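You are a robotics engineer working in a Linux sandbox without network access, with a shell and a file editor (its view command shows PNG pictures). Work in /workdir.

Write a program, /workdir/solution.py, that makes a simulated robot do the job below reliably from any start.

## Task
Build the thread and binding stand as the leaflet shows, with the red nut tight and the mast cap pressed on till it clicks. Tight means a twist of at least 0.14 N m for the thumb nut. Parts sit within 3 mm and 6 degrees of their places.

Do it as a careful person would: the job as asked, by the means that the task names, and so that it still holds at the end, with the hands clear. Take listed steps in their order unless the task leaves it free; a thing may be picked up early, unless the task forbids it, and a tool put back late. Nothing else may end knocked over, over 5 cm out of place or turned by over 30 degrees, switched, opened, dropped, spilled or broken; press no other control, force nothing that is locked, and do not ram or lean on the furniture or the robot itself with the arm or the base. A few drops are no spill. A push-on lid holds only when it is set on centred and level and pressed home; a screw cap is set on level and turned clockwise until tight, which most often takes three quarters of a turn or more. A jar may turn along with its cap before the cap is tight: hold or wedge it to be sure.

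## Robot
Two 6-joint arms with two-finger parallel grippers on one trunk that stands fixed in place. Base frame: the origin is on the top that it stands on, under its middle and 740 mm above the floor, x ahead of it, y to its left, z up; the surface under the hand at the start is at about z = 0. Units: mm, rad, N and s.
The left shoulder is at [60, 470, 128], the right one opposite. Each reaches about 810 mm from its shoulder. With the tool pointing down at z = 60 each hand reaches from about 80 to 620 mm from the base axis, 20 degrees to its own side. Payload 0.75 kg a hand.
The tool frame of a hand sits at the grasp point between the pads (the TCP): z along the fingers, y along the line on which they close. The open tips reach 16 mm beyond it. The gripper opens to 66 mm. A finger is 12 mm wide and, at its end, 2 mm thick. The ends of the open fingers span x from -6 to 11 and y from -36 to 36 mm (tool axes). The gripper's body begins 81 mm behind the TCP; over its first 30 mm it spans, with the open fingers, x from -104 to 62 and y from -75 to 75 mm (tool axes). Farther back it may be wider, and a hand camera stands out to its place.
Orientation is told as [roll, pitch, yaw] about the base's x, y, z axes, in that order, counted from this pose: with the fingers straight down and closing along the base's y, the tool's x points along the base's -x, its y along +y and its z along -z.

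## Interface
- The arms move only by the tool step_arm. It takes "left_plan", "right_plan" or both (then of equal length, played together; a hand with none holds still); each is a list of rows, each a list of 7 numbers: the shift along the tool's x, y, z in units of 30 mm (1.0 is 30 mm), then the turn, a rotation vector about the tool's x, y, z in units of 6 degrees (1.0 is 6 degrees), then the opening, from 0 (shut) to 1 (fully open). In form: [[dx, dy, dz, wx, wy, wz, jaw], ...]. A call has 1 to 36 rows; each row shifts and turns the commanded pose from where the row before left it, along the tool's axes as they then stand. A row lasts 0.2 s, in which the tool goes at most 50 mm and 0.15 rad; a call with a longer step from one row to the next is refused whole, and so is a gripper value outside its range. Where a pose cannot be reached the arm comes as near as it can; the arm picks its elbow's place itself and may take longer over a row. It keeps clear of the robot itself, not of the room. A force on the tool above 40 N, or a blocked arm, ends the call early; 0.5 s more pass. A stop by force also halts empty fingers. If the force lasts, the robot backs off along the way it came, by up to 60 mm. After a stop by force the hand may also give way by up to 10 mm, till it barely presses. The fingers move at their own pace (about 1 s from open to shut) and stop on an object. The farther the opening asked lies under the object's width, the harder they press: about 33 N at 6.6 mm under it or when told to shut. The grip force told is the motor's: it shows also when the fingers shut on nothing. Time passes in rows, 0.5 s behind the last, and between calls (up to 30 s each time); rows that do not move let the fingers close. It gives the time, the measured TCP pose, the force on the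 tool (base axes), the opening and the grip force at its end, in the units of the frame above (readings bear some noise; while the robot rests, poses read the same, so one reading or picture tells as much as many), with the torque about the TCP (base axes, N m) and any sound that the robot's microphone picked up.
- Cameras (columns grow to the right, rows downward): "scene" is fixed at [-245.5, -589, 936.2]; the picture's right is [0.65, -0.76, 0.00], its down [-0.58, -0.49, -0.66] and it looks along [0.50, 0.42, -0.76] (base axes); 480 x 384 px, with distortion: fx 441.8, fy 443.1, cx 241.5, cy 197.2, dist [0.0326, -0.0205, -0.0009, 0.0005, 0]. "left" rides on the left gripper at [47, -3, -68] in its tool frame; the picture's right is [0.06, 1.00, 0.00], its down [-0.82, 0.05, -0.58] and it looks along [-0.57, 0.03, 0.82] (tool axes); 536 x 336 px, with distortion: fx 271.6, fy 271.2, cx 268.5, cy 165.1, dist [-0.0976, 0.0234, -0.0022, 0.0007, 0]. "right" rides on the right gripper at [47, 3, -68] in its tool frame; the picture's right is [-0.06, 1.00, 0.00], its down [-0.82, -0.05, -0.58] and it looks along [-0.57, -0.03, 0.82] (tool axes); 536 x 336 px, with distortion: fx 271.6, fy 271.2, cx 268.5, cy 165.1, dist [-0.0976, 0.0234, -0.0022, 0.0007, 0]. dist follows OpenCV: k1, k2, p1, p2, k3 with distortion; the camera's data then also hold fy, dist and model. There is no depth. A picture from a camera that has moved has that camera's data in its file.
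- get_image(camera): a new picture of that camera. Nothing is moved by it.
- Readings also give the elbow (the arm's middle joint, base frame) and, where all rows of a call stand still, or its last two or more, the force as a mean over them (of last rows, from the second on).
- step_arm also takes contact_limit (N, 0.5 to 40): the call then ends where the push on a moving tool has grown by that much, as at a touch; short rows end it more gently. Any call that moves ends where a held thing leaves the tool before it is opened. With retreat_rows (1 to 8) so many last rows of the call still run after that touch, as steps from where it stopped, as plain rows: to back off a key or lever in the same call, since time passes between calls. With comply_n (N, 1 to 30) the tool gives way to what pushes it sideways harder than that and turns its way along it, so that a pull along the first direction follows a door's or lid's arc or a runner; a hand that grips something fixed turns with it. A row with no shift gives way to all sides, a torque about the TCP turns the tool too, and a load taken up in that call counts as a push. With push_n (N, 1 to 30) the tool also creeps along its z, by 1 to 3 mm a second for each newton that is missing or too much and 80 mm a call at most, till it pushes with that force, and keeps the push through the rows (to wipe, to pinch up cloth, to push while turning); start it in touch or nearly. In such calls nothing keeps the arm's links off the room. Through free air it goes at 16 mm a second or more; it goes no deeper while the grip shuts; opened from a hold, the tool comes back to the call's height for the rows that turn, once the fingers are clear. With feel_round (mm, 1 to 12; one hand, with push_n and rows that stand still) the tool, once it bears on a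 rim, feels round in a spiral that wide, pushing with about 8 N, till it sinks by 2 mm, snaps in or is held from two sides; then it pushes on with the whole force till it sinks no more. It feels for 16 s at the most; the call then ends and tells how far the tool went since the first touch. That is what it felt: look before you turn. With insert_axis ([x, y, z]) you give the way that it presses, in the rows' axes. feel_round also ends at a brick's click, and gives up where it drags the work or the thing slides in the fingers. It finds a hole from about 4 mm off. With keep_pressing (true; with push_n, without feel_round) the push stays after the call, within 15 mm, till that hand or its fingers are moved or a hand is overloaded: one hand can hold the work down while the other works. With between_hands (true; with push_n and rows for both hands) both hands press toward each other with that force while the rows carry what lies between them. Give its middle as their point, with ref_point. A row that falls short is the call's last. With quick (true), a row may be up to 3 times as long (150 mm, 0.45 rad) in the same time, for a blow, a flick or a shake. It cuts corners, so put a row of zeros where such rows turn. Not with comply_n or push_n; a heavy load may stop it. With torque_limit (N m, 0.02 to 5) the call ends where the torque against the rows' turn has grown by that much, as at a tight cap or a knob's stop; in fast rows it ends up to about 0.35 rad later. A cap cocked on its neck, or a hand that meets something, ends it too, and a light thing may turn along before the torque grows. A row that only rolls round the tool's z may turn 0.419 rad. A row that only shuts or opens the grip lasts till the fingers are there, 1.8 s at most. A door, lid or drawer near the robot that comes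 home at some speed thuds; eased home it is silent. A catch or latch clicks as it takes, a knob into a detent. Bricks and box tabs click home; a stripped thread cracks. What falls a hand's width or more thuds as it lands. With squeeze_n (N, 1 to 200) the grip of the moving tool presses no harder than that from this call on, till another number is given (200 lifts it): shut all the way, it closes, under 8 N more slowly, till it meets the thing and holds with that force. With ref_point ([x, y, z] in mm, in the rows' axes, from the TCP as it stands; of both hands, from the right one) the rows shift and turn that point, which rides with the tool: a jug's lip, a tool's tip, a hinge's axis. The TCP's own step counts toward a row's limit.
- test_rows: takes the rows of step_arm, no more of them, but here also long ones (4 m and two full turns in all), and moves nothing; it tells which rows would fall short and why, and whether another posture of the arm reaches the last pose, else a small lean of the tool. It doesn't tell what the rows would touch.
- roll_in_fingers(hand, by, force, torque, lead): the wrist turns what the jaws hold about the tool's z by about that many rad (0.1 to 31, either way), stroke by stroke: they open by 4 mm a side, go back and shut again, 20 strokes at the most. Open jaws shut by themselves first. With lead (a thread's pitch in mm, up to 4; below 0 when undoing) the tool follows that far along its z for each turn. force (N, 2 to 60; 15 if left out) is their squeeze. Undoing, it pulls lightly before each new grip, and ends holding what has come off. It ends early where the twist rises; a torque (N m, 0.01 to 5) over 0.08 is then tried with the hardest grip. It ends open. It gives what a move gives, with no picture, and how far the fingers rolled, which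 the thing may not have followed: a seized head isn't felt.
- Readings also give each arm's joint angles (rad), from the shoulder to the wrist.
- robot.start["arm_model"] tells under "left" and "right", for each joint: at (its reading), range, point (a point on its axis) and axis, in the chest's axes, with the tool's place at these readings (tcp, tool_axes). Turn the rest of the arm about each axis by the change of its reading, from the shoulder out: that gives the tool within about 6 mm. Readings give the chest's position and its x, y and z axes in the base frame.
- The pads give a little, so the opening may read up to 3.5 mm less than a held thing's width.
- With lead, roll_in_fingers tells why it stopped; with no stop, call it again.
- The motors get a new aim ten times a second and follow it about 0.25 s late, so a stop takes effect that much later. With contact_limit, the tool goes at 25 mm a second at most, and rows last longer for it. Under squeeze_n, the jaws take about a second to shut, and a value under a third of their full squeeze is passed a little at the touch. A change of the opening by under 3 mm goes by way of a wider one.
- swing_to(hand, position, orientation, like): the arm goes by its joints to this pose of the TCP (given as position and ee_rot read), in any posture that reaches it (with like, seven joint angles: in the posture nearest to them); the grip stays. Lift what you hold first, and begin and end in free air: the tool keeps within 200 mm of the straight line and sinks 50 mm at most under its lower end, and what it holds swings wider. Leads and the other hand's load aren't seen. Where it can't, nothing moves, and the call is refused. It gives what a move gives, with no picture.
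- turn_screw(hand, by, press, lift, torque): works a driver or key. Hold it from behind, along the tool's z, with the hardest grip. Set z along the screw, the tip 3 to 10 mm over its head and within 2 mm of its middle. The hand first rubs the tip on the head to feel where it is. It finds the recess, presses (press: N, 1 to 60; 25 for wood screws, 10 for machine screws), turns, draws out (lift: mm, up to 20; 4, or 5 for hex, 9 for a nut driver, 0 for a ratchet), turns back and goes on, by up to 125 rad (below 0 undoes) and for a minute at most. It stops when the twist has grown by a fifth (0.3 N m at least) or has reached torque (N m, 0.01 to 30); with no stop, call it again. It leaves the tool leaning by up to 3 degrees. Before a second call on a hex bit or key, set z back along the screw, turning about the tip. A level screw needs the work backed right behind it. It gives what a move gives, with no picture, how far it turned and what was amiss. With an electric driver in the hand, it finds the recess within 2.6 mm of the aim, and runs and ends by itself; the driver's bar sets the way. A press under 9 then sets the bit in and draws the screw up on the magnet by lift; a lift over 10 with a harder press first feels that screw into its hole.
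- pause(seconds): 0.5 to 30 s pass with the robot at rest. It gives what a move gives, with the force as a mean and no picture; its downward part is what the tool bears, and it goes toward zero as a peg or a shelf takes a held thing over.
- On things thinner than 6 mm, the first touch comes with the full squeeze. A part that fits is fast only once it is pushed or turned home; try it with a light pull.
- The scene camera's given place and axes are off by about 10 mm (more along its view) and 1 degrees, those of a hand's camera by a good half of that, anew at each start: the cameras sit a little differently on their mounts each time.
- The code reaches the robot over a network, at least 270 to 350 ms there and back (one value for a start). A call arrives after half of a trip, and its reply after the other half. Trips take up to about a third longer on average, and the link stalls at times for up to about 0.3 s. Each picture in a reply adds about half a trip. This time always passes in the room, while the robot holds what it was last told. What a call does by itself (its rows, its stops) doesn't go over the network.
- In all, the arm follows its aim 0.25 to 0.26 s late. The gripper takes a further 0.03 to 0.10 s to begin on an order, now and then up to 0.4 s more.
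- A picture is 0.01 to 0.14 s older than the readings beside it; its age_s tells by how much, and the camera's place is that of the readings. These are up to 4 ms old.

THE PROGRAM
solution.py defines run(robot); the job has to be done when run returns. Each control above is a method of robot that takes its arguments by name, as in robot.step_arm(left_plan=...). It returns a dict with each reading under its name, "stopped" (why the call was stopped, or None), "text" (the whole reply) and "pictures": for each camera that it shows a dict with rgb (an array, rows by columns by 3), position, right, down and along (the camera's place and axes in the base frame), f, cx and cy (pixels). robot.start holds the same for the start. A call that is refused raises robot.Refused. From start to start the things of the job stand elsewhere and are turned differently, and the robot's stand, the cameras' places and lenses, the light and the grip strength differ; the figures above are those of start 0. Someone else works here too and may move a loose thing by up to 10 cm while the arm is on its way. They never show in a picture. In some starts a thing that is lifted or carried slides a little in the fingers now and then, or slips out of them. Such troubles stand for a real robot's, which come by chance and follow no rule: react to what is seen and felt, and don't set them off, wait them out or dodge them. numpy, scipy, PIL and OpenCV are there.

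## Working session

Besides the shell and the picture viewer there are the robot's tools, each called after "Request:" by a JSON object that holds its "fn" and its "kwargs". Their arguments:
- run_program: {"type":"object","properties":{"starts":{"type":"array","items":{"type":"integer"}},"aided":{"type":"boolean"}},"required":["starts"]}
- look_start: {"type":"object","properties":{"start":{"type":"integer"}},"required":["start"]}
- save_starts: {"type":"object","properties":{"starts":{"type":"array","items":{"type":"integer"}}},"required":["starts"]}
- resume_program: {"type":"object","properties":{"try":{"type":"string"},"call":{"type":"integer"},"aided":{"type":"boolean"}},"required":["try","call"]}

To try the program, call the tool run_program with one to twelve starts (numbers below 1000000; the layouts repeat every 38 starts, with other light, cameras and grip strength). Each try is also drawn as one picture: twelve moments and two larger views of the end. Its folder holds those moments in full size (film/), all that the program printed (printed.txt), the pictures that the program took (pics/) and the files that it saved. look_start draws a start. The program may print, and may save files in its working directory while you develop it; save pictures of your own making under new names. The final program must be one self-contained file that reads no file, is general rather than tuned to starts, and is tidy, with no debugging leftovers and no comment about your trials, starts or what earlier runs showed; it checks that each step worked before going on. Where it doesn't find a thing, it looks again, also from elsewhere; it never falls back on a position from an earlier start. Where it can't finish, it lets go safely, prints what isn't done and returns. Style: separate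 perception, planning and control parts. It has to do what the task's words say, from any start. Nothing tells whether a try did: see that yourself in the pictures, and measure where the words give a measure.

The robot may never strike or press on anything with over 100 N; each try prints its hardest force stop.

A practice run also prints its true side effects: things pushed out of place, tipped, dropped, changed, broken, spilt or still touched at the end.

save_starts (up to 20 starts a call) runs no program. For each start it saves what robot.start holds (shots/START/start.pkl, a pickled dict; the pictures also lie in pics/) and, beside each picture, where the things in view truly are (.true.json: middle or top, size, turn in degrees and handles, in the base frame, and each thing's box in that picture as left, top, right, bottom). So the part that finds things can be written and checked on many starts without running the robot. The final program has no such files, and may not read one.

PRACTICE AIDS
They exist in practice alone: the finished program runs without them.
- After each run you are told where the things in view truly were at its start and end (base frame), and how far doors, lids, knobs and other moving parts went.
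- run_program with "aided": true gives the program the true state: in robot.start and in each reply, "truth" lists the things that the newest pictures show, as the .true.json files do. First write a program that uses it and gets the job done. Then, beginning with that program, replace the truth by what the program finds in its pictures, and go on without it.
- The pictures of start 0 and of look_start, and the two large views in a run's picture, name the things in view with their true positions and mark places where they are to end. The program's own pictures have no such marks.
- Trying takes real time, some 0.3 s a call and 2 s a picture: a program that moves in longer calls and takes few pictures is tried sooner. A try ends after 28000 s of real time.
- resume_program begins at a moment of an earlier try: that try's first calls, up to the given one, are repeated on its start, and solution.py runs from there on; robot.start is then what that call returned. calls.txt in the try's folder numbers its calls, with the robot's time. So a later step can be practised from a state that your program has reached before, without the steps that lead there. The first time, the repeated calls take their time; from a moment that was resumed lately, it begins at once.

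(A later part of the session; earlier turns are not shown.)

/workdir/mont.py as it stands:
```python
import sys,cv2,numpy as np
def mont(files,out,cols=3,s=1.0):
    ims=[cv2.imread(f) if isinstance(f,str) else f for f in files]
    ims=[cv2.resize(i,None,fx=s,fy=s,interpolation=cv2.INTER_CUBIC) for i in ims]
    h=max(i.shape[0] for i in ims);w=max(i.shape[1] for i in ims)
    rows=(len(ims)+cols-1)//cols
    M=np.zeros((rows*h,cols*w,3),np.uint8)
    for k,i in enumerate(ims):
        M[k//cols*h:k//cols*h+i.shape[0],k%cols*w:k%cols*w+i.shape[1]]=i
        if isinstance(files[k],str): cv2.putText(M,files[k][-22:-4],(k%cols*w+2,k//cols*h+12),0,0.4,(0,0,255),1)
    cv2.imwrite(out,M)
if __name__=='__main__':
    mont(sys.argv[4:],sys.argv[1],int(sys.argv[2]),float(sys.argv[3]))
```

```bash
cd /workdir; cat > base.py <<'E'
import numpy as np, cv2, pickle, time, math
from scipy.spatial.transform import Rotation as Rot
np.set_printoptions(precision=2,suppress=True,linewidth=200)
DOWN=np.diag([-1.,1,-1])
def rot_of(rpy): return Rot.from_euler('xyz',rpy).as_matrix()@DOWN
def rpy_of(R): return Rot.from_matrix(R@DOWN).as_euler('xyz')
def rows_between(p0,R0,p1,R1,jaw,step=40.,turn=0.14):
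    rv=Rot.from_matrix(R0.T@R1).as_rotvec()
    n=max(1,int(np.ceil(max(np.linalg.norm(p1-p0)/step,np.linalg.norm(rv)/turn))))
    rows=[]
    for i in range(n):
        R=R0@Rot.from_rotvec(rv*i/n).as_matrix()
        rows.append([*(R.T@(p1-p0)/n/30),*(rv/n/np.radians(6)),jaw])
    return [[float(v) for v in r] for r in rows]
class B:
    def __init__(s,robot):
        s.r=robot; s.last=robot.start; s.log=[]
        s.cmd={h:s.pose(h) for h in('left','right')}
        s.jaw={'left':1.,'right':1.}
    def pose(s,h): return np.array(s.last[h+'_position']),rot_of(s.last[h+'_ee_rot'])
    def move(s,h,p,rpy=None,jaw=None,step=40.,turn=.14,still=0,**kw):
        p=np.array(p,float);R=s.cmd[h][1] if rpy is None else (rot_of(rpy) if np.ndim(rpy)==1 else rpy)
        if jaw is not None: s.jaw[h]=jaw
        rows=rows_between(*s.cmd[h],p,R,s.jaw[h],step,turn)+[[0]*6+[s.jaw[h]]]*still
        while rows:
            t=time.time()
            s.last=s.r.step_arm(**{h+'_plan':rows[:36]},**kw); rows=rows[36:]
            s.log.append(s.last)
        s.cmd[h]=(p,R)
        L=s.last
        print(h,'cmd',p,rpy_of(R),'got',L[h+'_position'],L[h+'_ee_rot'],'F',L[h+'_ft_force'],'op',L[h+'_opening'],L['stopped'],'t',L['time_s'],list(L['pictures']),round(time.time()-t,1))
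        return L
    def pic(s,c):
        r=s.r.get_image(camera=c); s.log.append(r); return r
    def save(s): pickle.dump(s.log,open('log.pkl','wb'))
E
cat base.py > solution.py; cat >> solution.py <<'E'
def run(robot):
    import os,sys
    print(os.getcwd(),sys.version,os.cpu_count())
    b=B(robot)
    print(robot.start.get('truth'))
    b.move('left',[330,150,320],[0,0,0])
    print(b.last['text']);print(b.last.keys())
    b.move('left',[330,150,320],[0,0,0])
    b.move('left',[330,150,320],[0,0,0])
    b.move('left',[250,300,320],[0,0,0])
    b.move('right',[380,-300,300],[0,0,0])
    b.move('right',[380,-140,300],[0,-0.3,0])
    r=b.pic('right');print(r['text'],r.keys())
    for y in (-250,-150,-50):
      for (x,z,pt) in ((400,330,-0.3),(450,300,-.3),(460,200,-0.3)):
        b.move('right',[x,y,z],[0,pt,0]); b.pic('right')
      b.move('right',[400,y,330],[0,-.3,0])
    b.pic('scene')
    b.save()
E
```

```text
(no output)
```

Request:
{"fn": "run_program", "kwargs": {"starts": [0], "aided": true}}

```text
start 0: the program ran to its end; ended at 32 s after 29 calls; force stops 0; side effects: none; picture: runs/004_start0/film.png
truly, at the start (base frame, mm): spool pin middle [405.0, 90.0, 56.0], turned -90.0 degrees; cone plate middle [97.0, 271.0, 8.0], turned -28.0 degrees; foam ring middle [257.0, 233.0, 5.0], turned 45.0 degrees; cone holder middle [455.0, -18.0, 21.0], turned -1.0 degrees; blue thread cone middle [193.0, 402.0, 60.0], turned -123.0 degrees; spool pin middle [405.0, 42.0, 56.0], turned -90.0 degrees; cone plate middle [384.0, 232.0, 8.0], turned -84.0 degrees; foam ring middle [142.0, -346.0, 5.0], turned -144.0 degrees; cone holder middle [180.0, -156.0, 21.0], turned 46.0 degrees; yellow thread cone middle [412.0, 426.0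, 60.0], turned 166.0 degrees; felt brake ring middle [396.0, -587.0, 4.0], turned -97.0 degrees; reel disc middle [290.0, -339.0, 8.0], turned -173.0 degrees; reel disc middle [447.0, -414.0, 8.0], turned 89.0 degrees; small binding roll middle [283.0, -488.0, 11.0], turned -80.0 degrees; brass collar middle [399.0, -286.0, 6.0], turned 160.0 degrees; square mast middle [405.0, 138.0, 129.0], turned -90.0 degrees
truly, at the end (base frame, mm): spool pin middle [405.0, 90.0, 56.0], turned -90.0 degrees; cone plate middle [97.0, 271.0, 8.0], turned -28.0 degrees; foam ring middle [257.0, 233.0, 5.0], turned 45.0 degrees; cone holder middle [455.0, -18.0, 21.0], turned -1.0 degrees; blue thread cone middle [193.0, 402.0, 60.0], turned -123.0 degrees; spool pin middle [405.0, 42.0, 56.0], turned -90.0 degrees; cone plate middle [384.0, 232.0, 8.0], turned -84.0 degrees; foam ring middle [142.0, -346.0, 5.0], turned -144.0 degrees; cone holder middle [180.0, -156.0, 21.0], turned 46.0 degrees; yellow thread cone middle [412.0, 426.0, 60.0], turned 166.0 degrees; felt brake ring middle [396.0, -587.0, 4.0], turned -97.0 degrees; reel disc middle [290.0, -339.0, 8.0], turned -173.0 degrees; reel disc middle [447.0, -414.0, 8.0], turned 89.0 degrees; small binding roll middle [283.0, -488.0, 11.0], turned -80.0 degrees; brass collar middle [399.0, -286.0, 6.0], turned 160.0 degrees; square mast middle [405.0, 138.0, 129.0], turned -90.0 degrees
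est axes', 'truth', 'pictures'])
left cmd [330. 150. 320.] [0. 0. 0.] got [331.6, 149.3, 313.4] [0.012, 0.01, 0.002] F [0.9, -1.8, -3.6] op 65.8 None t 2.6 [] 0.8
left cmd [330. 150. 320.] [0. 0. 0.] got [331.5, 149.3, 313.7] [0.012, 0.01, 0.002] F [1.0, -0.7, -2.3] op 65.8 None t 3.6 [] 0.8
left cmd [250. 300. 320.] [0. 0. 0.] got [249.9, 296.7, 319.4] [-0.003, -0.005, 0.001] F [4.0, -2.7, 3.6] op 65.8 None t 5.5 [] 1.4
right cmd [ 380. -300.  300.] [0. 0. 0.] got [376.5, -304.4, 297.9] [-0.004, -0.002, 0.002] F [-5.3, -3.4, -4.4] op 66.2 None t 7.3 [] 1.7
right cmd [ 380. -140.  300.] [ 0.  -0.3  0. ] got [374.7, -140.0, 296.0] [-0.015, -0.291, 0.011] F [-5.3, -7.0, -4.9] op 66.2 None t 8.9 [] 0.9
taken dict_keys(['stopped', 'text', 'taken', 'truth', 'pictures'])
right cmd [ 400. -250.  330.] [ 0.  -0.3  0. ] got [401.5, -246.3, 325.5] [-0.014, -0.298, 0.003] F [6.5, 4.5, 4.1] op 66.2 None t 10.8 [] 1.1
right cmd [ 450. -250.  300.] [ 0.  -0.3  0. ] got [446.2, -251.7, 298.8] [-0.012, -0.297, 0.004] F [-7.0, -3.4, -4.5] op 66.2 None t 12.6 [] 1.0
right cmd [ 460. -250.  200.] [ 0.  -0.3  0. ] got [460.6, -252.6, 208.0] [-0.002, -0.305, 0.005] F [0.2, -0.3, 2.6] op 66.2 None t 14.5 [] 1.1
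right cmd [ 400. -250.  330.] [ 0.  -0.3  0. ] got [401.2, -247.8, 323.7] [-0.017, -0.288, 0.009] F [1.3, 1.3, -4.1] op 66.2 None t 16.6 [] 1.6
right cmd [ 400. -150.  330.] [ 0.  -0.3  0. ] got [396.4, -148.1, 327.9] [-0.01, -0.302, 0.011] F [-6.7, -7.9, -8.0] op 66.2 None t 18.1 [] 1.4
right cmd [ 450. -150.  300.] [ 0.  -0.3  0. ] got [445.4, -149.0, 298.5] [-0.015, -0.299, 0.002] F [-8.4, -7.7, -6.9] op 66.2 None t 19.8 [] 1.0
right cmd [ 460. -150.  200.] [ 0.  -0.3  0. ] got [459.2, -145.8, 190.7] [-0.023, -0.288, 0.012] F [8.1, 8.5, 2.8] op 66.2 None t 21.7 [] 1.2
right cmd [ 400. -150.  330.] [ 0.  -0.3  0. ] got [400.4, -149.4, 326.5] [-0.014, -0.299, 0.003] F [-3.9, -5.9, -5.9] op 66.2 None t 24.0 [] 1.0
right cmd [400. -50. 330.] [ 0.  -0.3  0. ] got [399.3, -102.6, 328.5] [-0.008, -0.305, 0.007] F [-2.1, -3.3, -0.2] op 66.2 None t 25.2 [] 0.9
right cmd [450. -50. 300.] [ 0.  -0.3  0. ] got [421.4, -107.0, 313.5] [-0.015, -0.3, 0.002] F [-2.1, -1.0, 0.4] op 66.2 None t 27.0 [] 0.9
right cmd [460. -50. 200.] [ 0.  -0.3  0. ] got [436.1, -103.0, 197.4] [-0.032, -0.288, 0.014] F [9.3, 11.8, 2.7] op 66.2 None t 29.0 [] 1.4
right cmd [400. -50. 330.] [ 0.  -0.3  0. ] got [374.0, -103.6, 341.7] [-0.009, -0.309, 0.005] F [-5.7, -8.5, -6.8] op 66.2 None t 31.2 [] 1.3
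```

```bash
cd /workdir; ls -R runs/004_start0; cat runs/004_start0/printed.txt | cut -c1-1500 | head -40; cat runs/004_start0/calls.txt | head -8 | cut -c1-300
```

```text
runs/004_start0:
calls.txt
film
film.png
log.pkl
pics
printed.txt
solution.py

runs/004_start0/film:
00_0s.png
01_6s.png
02_6s.png
03_11s.png
04_17s.png
05_17s.png
06_22s.png
07_22s.png
08_29s.png
09_31s.png
10_31s.png
11_32s.png

runs/004_start0/pics:
000_left.json
000_left.png
000_right.json
000_right.png
000_scene.json
000_scene.png
008_right.json
008_right.png
011_right.json
011_right.png
013_right.json
013_right.png
015_right.json
015_right.png
019_right.json
019_right.png
021_right.json
021_right.png
023_right.json
023_right.png
027_right.json
027_right.png
029_right.json
029_right.png
032_right.json
032_right.png
034_scene.json
034_scene.png
/workdir/runs/004_start0 3.13.15 (main, Aug  5 2026, 12:25:43) [GCC 15.3.0] 2
[{'name': 'spool pin', 'centre': [405.0, 90.0, 56.0], 'size': [8.0, 8.0, 100.0], 'yaw': -90.0, 'tilt': 0, 'foot_top_z': [6.0, 106.0]}, {'name': 'cone plate', 'centre': [97.0, 271.0, 8.0], 'size': [92.0, 90.0, 15.0], 'yaw': -28.0, 'tilt': 0, 'foot_top_z': [0.0, 15.0]}, {'name': 'foam ring', 'centre': [257.0, 233.0, 5.0], 'size': [58.0, 58.0, 9.0], 'yaw': 45.0, 'tilt': 0, 'foot_top_z': [0.0, 9.0]}, {'name': 'cone holder', 'centre': [455.0, -18.0, 21.0], 'size': [31.0, 31.0, 41.0], 'yaw': -1.0, 'tilt': 0, 'foot_top_z': [0.0, 41.0]}, {'name': 'blue thread cone', 'centre': [193.0, 402.0, 60.0], 'size': [68.0, 68.0, 120.0], 'yaw': -123.0, 'tilt': 0, 'foot_top_z': [0.0, 120.0]}, {'name': 'spool pin', 'centre': [405.0, 42.0, 56.0], 'size': [8.0, 8.0, 100.0], 'yaw': -90.0, 'tilt': 0, 'foot_top_z': [6.0, 106.0]}, {'name': 'cone plate', 'centre': [384.0, 232.0, 8.0], 'size': [92.0, 90.0, 15.0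], 'yaw': -84.0, 'tilt': 0, 'foot_top_z': [0.0, 15.0]}, {'name': 'foam ring', 'centre': [142.0, -346.0, 5.0], 'size': [58.0, 58.0, 9.0], 'yaw': -144.0, 'tilt': 0, 'foot_top_z': [0.0, 9.0]}, {'name': 'cone holder', 'centre': [180.0, -156.0, 21.0], 'size': [31.0, 31.0, 41.0], 'yaw': 46.0, 'tilt': 0, 'foot_top_z': [0.0, 41.0]}, {'name': 'yellow thread cone', 'centre': [412.0, 426.0, 60.0], 'size': [68.0, 68.0, 120.0], 'yaw': 166.0, 'tilt': 0, 'foot_top_z': [0.0, 120.0]}, {'name': 'felt brake ring', 'centre': [396.0, -587.0, 4.0], 'size': [40.0, 38.0, 8.0], 'yaw': -97.0, 'tilt': 0, 'foot_top_z': [0.0, 8
left cmd [330. 150. 320.] [0. 0. 0.] got [331.8, 149.0, 313.0] [0.012, 0.01, 0.002] F [-0.4, -1.8, -3.4] op 65.8 None t 1.5 [] 1.0
time_s: 1.5
left_position: [331.8, 149.0, 313.0]
left_ee_rot: [0.012, 0.01, 0.002]
left_ft_force: [-0.4, -1.8, -3.4]
left_ft_torque: [-0.2, -0.07, -0.02]
left_opening: 65.8
left_gripper_force: 0.0
left_joint angles: [0.867, 0.307, 0.0, 0.864, 0.0, 1.988, 0.867]
left_elbow: [155.7, 360.5, 396.3]
right_position: [396.0, -469.2, 207.8]
right_ee_rot: [-0.002, 0.014, 0.0]
right_ft_force: [-3.6, -0.4, -2.3]
right_ft_torque: [0.05, -0.22, 0.03]
right_opening: 66.2
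right_gripper_force: 0.2
right_joint angles: [0.003, -0.066, 0.0, 1.716, -0.002, 1.506, 0.002]
right_elbow: [98.0, -472.9, 431.8]
left joints allow a turn about the tool's z of: [3.84, -2.094]
chest position: [0.0, -0.2, 127.9]
chest axes: [[1.0, 0.0, 0.0], [0.0, 1.0, 0.0], [0.0, 0.0, 1.0]]
dict_keys(['stopped', 'text', 'time_s', 'left_position', 'left_ee_rot', 'left_ft_force', 'left_ft_torque', 'left_opening', 'left_gripper_force', 'left_joint angles', 'left_elbow', 'right_position', 'right_ee_rot', 'right_ft_force', 'right_ft_torque', 'right_opening', 'right_gripper_force', 'right_joint angles', 'right_elbow', "left joints allow a turn about the tool's z of", 'chest position', 'chest axes', 'truth', 'pictures'])
left cmd [330. 150. 320.] [0. 0. 0.] got [331.6, 149.3, 313.4] [0.012, 0.01, 0.002] F [0.9, -1.8, -3.6] op 65.8 None t 2.6 [] 0.8
left cmd [330. 150. 320.] [0. 0. 0.] got [331.5, 149.3, 313.7] [0.012, 0.01, 0.002] F [1.0, -0.7, -2.3] op 65.8 None t 3.6 [] 0.8
left cmd [250. 300. 320.] [0. 0. 0.] got [249.9, 296.7, 319.4] [-0.003, -0.005, 0.001] F [4.0, -2.7, 3.6] op 65.8 None t 5.5 [] 1.4
right cmd [ 380. -300.  300.] [0. 0. 0.] got [376.5, -304.4, 297.9] [-0.004, -0.002, 0.002] F [-5.3, -3.4, -4.4] op 66.2 None t 7.3 [] 1.7
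right cmd [ 380. -140.  300.] [ 0.  -0.3  0. ] got [374.7, -140.0, 296.0] [-0.015, -0.291, 0.011] F [-5.3, -7.0, -4.9] op 66.2 None t 8.9 [] 0.9
taken dict_keys(['stopped', 'text', 'taken', 'truth', 'pictures'])
right cmd [ 400. -250.  330.] [ 0.  -0.3  0. ] got [401.5, -246.3, 325.5] [-0.014, -0.298, 0.003] F [6.5, 4.5, 4.1] op 66.2 None t 10.8 [] 1.1
right cmd [ 450. -250.  300.] [ 0.  -0.3  0. ] got [446.2, -251.7, 298.8] [-0.012, -0.297, 0.004] F [-7.0, -3.4, -4.5] op 66.2 None t 12.6 [] 1.0
right cmd [ 460. -250.  200.] [ 0.  -0.3  0. ] got [460.6, -252.6, 208.0] [-0.002, -0.305, 0.005] F [0.2, -0.3, 2.6] op 66.2 None t 14.5 [] 1.1
right cmd [ 400. -250.  330.] [ 0.  -0.3  0. ] got [401.2, -247.8, 323.7] [-0.017, -0.288, 0.009] F [1.3, 1.3, -4.1] op 66.2 None t 16.6 [] 1.6
right cmd [ 400. -150.  330.] [ 0.  -0.3  0. ] got [396.4, -148.1, 327.9] [-0.01, -0.302, 0.011] F [-6.7, -7.9, -8.0] op 66.2 None t 18.1 [] 1.4
right cmd [ 450. -150.  300.] [ 0.  -0.3  0. ] got [445.4, -149.0, 298.5] [-0.015, -0.299, 0.002] F [-8.4, -7.7, -6.9] op 66.2 None t 19.8 [] 1.0
right cmd [ 460. -150.  200.] [ 0.  -0.3  0. ] got [459.2, -145.8, 190.7] [-0.023, -0.288, 0.012] F [8.1, 8.5, 2.8] op 66.2 None t 21.7 [] 1.2
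right cmd [ 400. -150.  330.] [ 0.  -0.3  0. ] got [400.4, -149.4, 326.5] [-0.014, -0.299, 0.003] F [-3.9, -5.9, -5.9] op 66.2 None t 24.0 [] 1.0
right cmd [400. -50. 330.] [ 0.  -0.3  0. ] got [399.3, -102.6, 328.5] [-0.008, -0.305, 0.007] F [-2.1, -3.3, -0.2] op 66.2 None t 25.2 [] 0.9
right cmd [450. -50. 300.] [ 0.  -0.3  0. ] got [421.4, -107.0, 313.5] [-0.015, -0.3, 0.002] F [-2.1, -1.0, 0.4] op 66.2 None t 27.0 [] 0.9
1 1.5 s step_arm
2 2.6 s step_arm
3 3.6 s step_arm
4 5.5 s step_arm
5 7.3 s step_arm
6 8.9 s step_arm
7 9.2 s get_image
8 10.8 s step_arm
```

View /workdir/runs/004_start0/film.png

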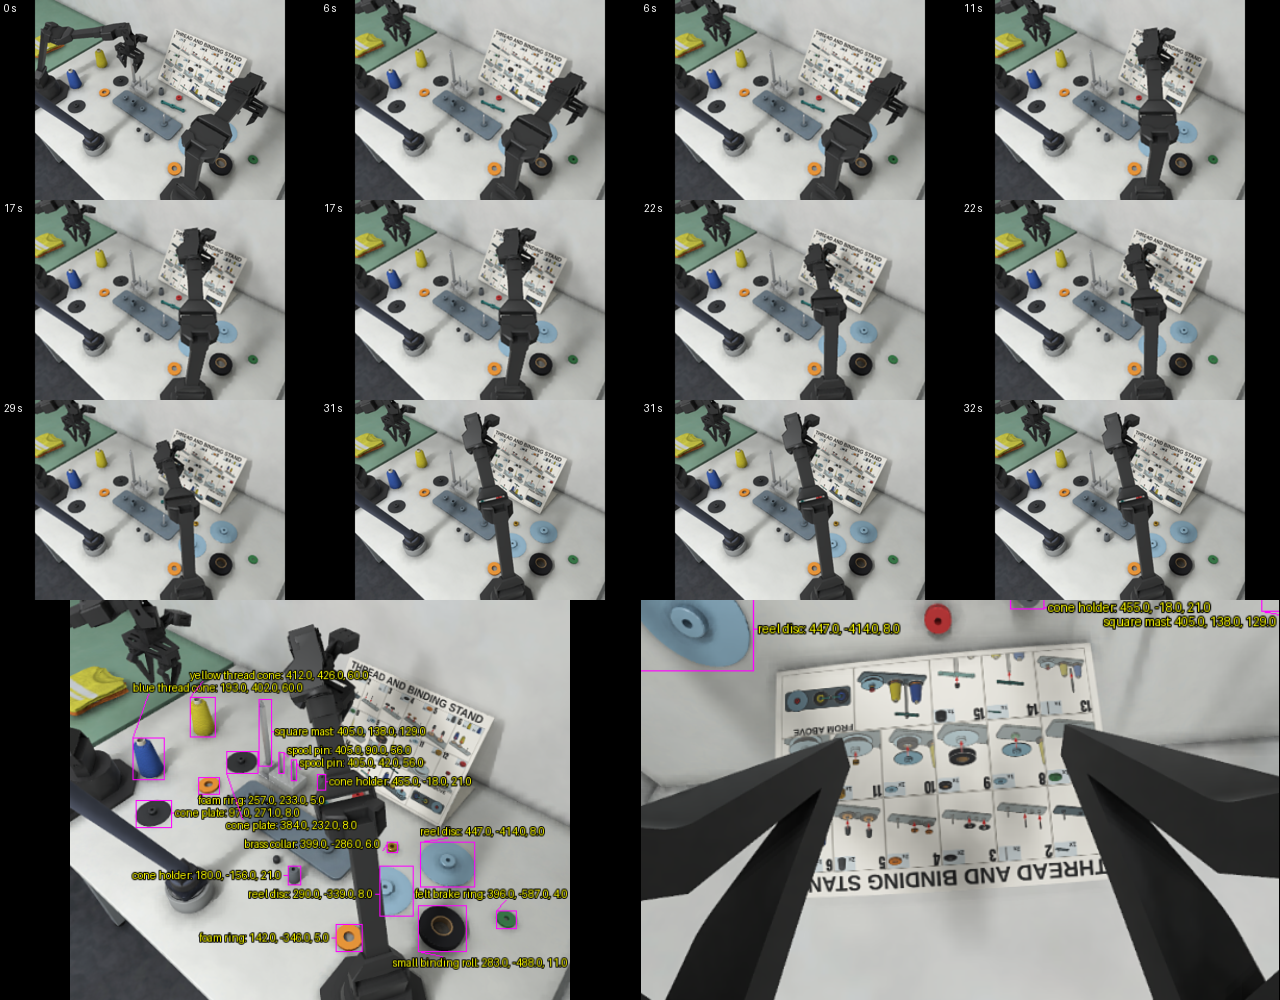

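```bash
cd /workdir; python3 -c "
from mont import *
import glob
fs=sorted(glob.glob('runs/004_start0/pics/0*_right.png'))[1:]
ims=[cv2.rotate(cv2.imread(f),cv2.ROTATE_180) for f in fs]
mont([ims[i] for i in (2,3,5,6,8,9)],'v/a.png',2,1.8)"
```

```text
(no output)
```

View /workdir/v/a.png

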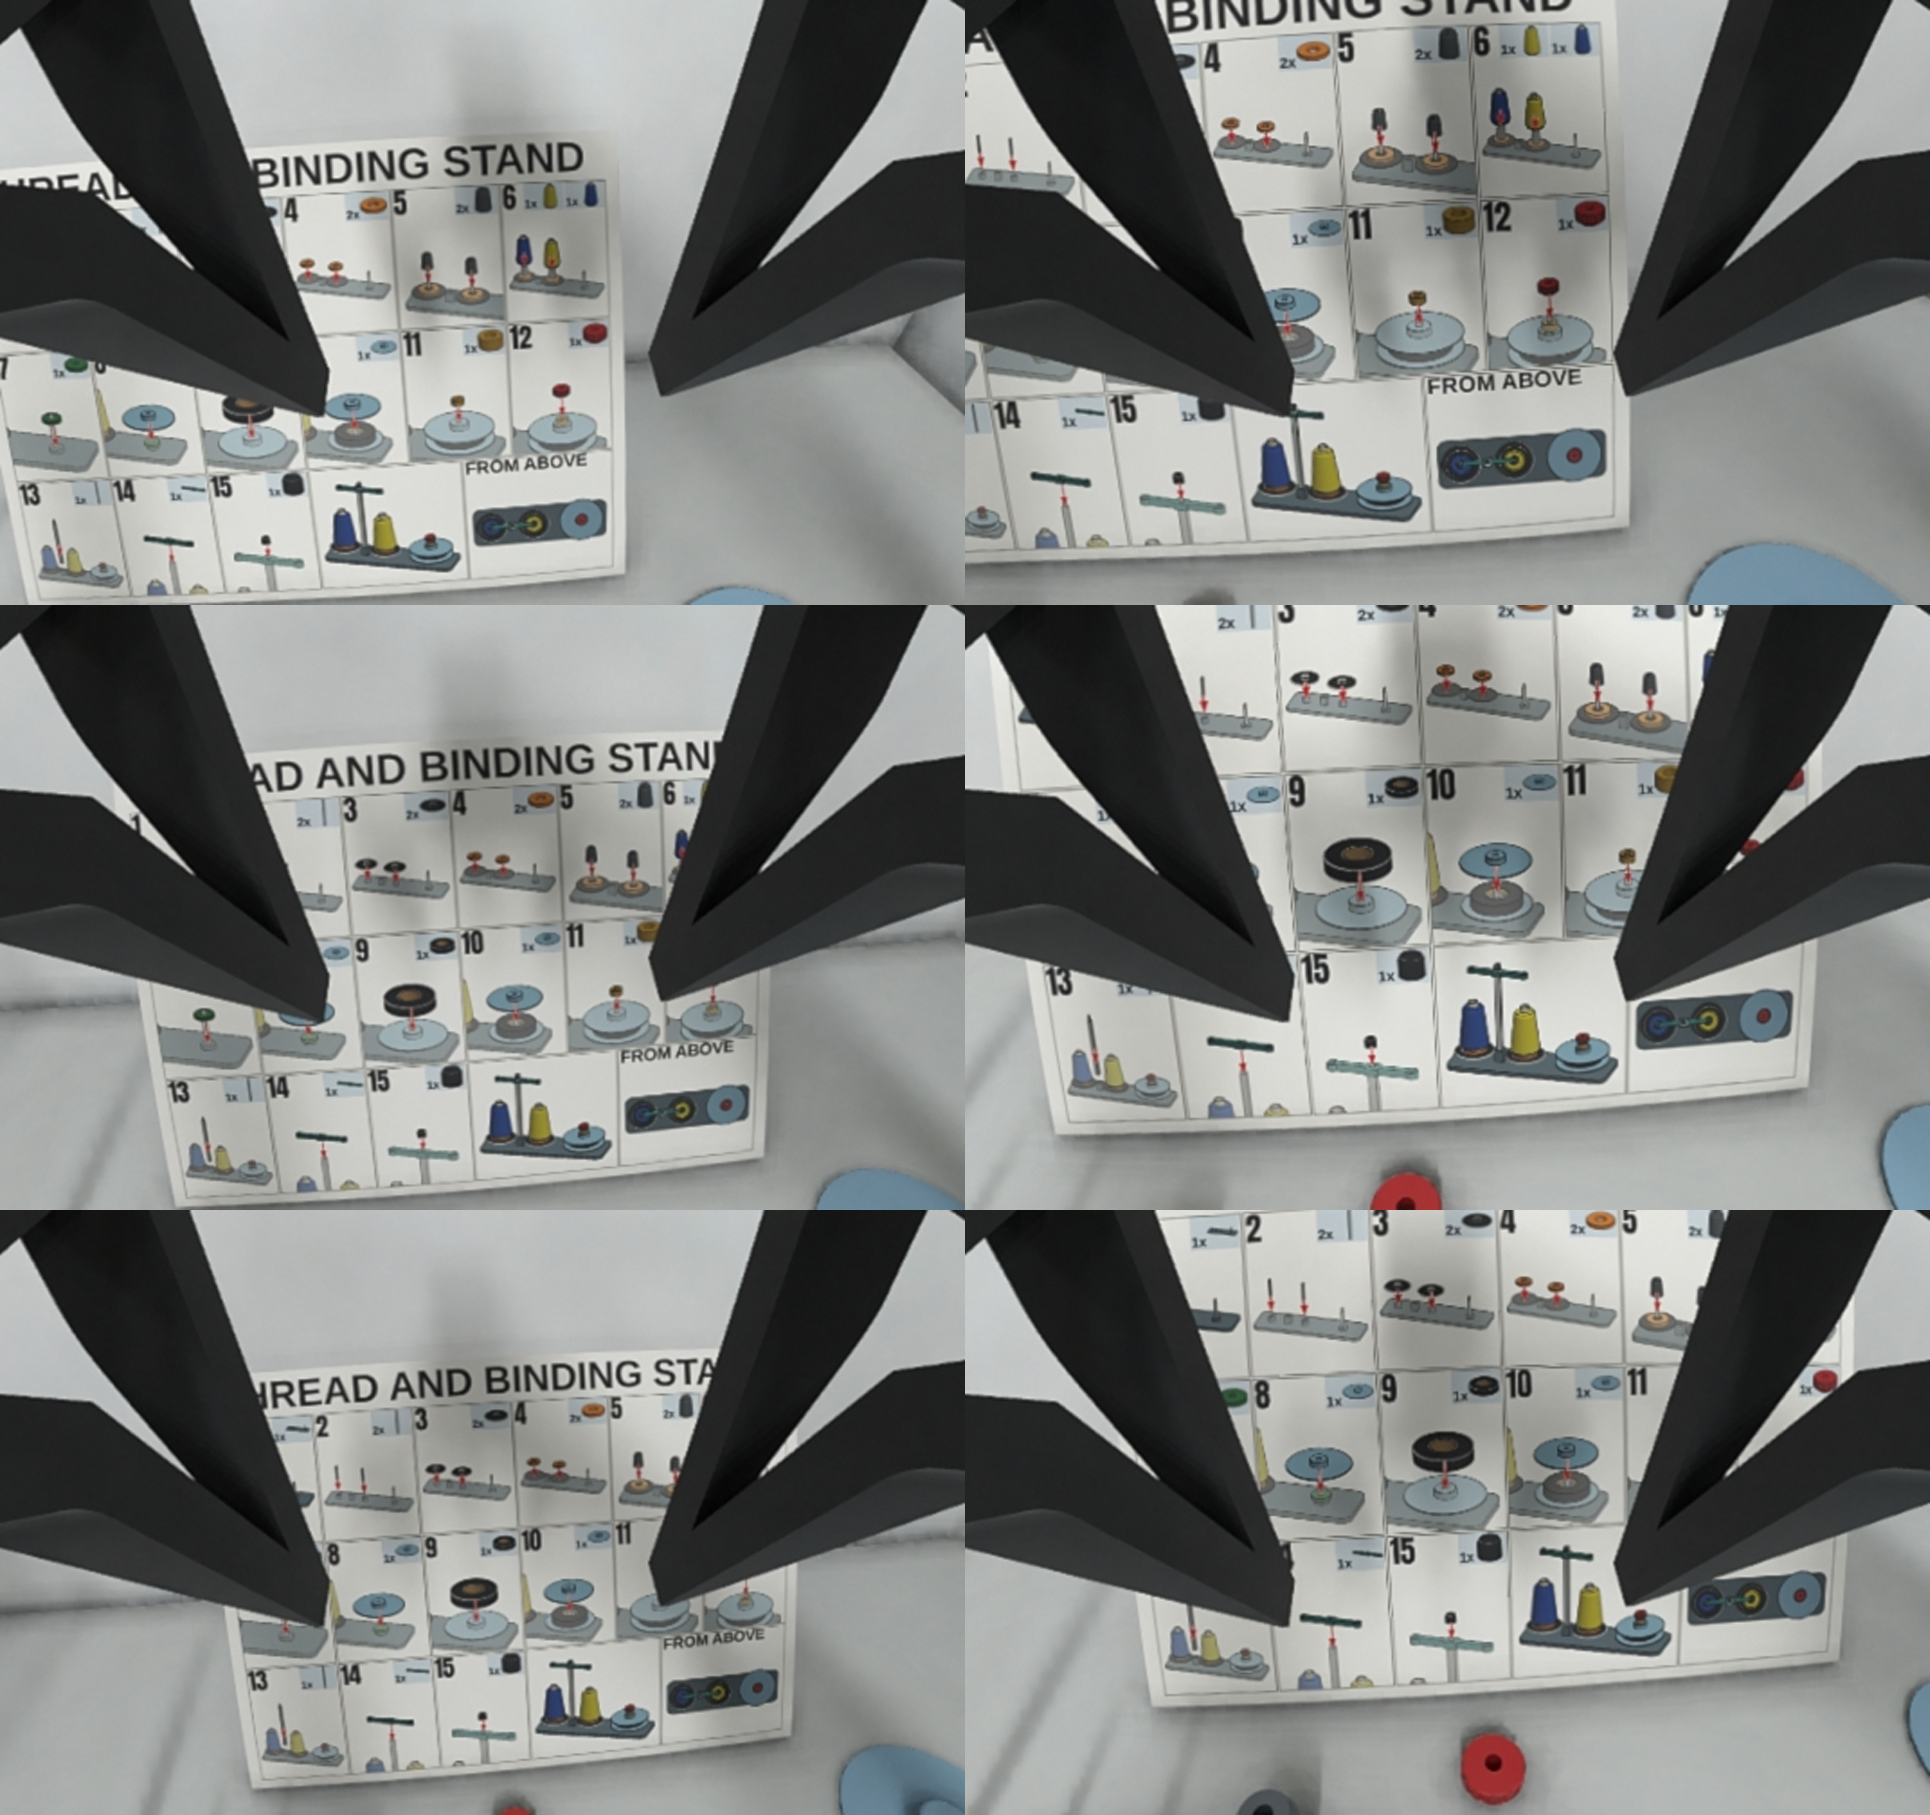

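```bash
cd /workdir; cat > cam0.py <<'E'
import numpy as np,cv2,pickle,json
def proj(p,P):
    R=np.array([p['right'],p['down'],p['along']],float)
    c=(np.asarray(P,float)-np.array(p['position']))@R.T
    x=c[...,0]/c[...,2];y=c[...,1]/c[...,2]
    k1,k2,p1,p2,k3=p['dist'];r2=x*x+y*y;g=1+r2*(k1+r2*(k2+r2*k3))
    return np.stack([p['f']*(x*g+2*p1*x*y+p2*(r2+2*x*x))+p['cx'],p['fy']*(y*g+p1*(r2+2*y*y)+2*p2*x*y)+p['cy']],-1)
def top(p,s=3.,z=0,xr=(-60,780),yr=(-760,680)):
    X,Y=np.meshgrid(np.arange(xr[1],xr[0],-s),np.arange(yr[1],yr[0],-s),indexing='ij')
    uv=proj(p,np.stack([X,Y,X*0+z],-1)).astype(np.float32)
    return cv2.remap(p['rgb'][...,::-1],uv[...,0],uv[...,1],cv2.INTER_CUBIC)
def start(s): return pickle.load(open(f'/workdir/shots/{s}/start.pkl','rb'))
def truth(s): return json.load(open(f'/workdir/shots/{s}/pics/000_scene.true.json'))['things']
E
python3 -c "
from mont import *
from cam0 import *
ims=[]
for s in range(38):
    t=top(start(s)['pictures']['scene']); cv2.putText(t,str(s),(5,20),0,0.7,(0,0,255),2); ims.append(t)
mont(ims[:20],'v/a.png',4);mont(ims[20:],'v/b.png',4)"
```

```text
(no output)
```

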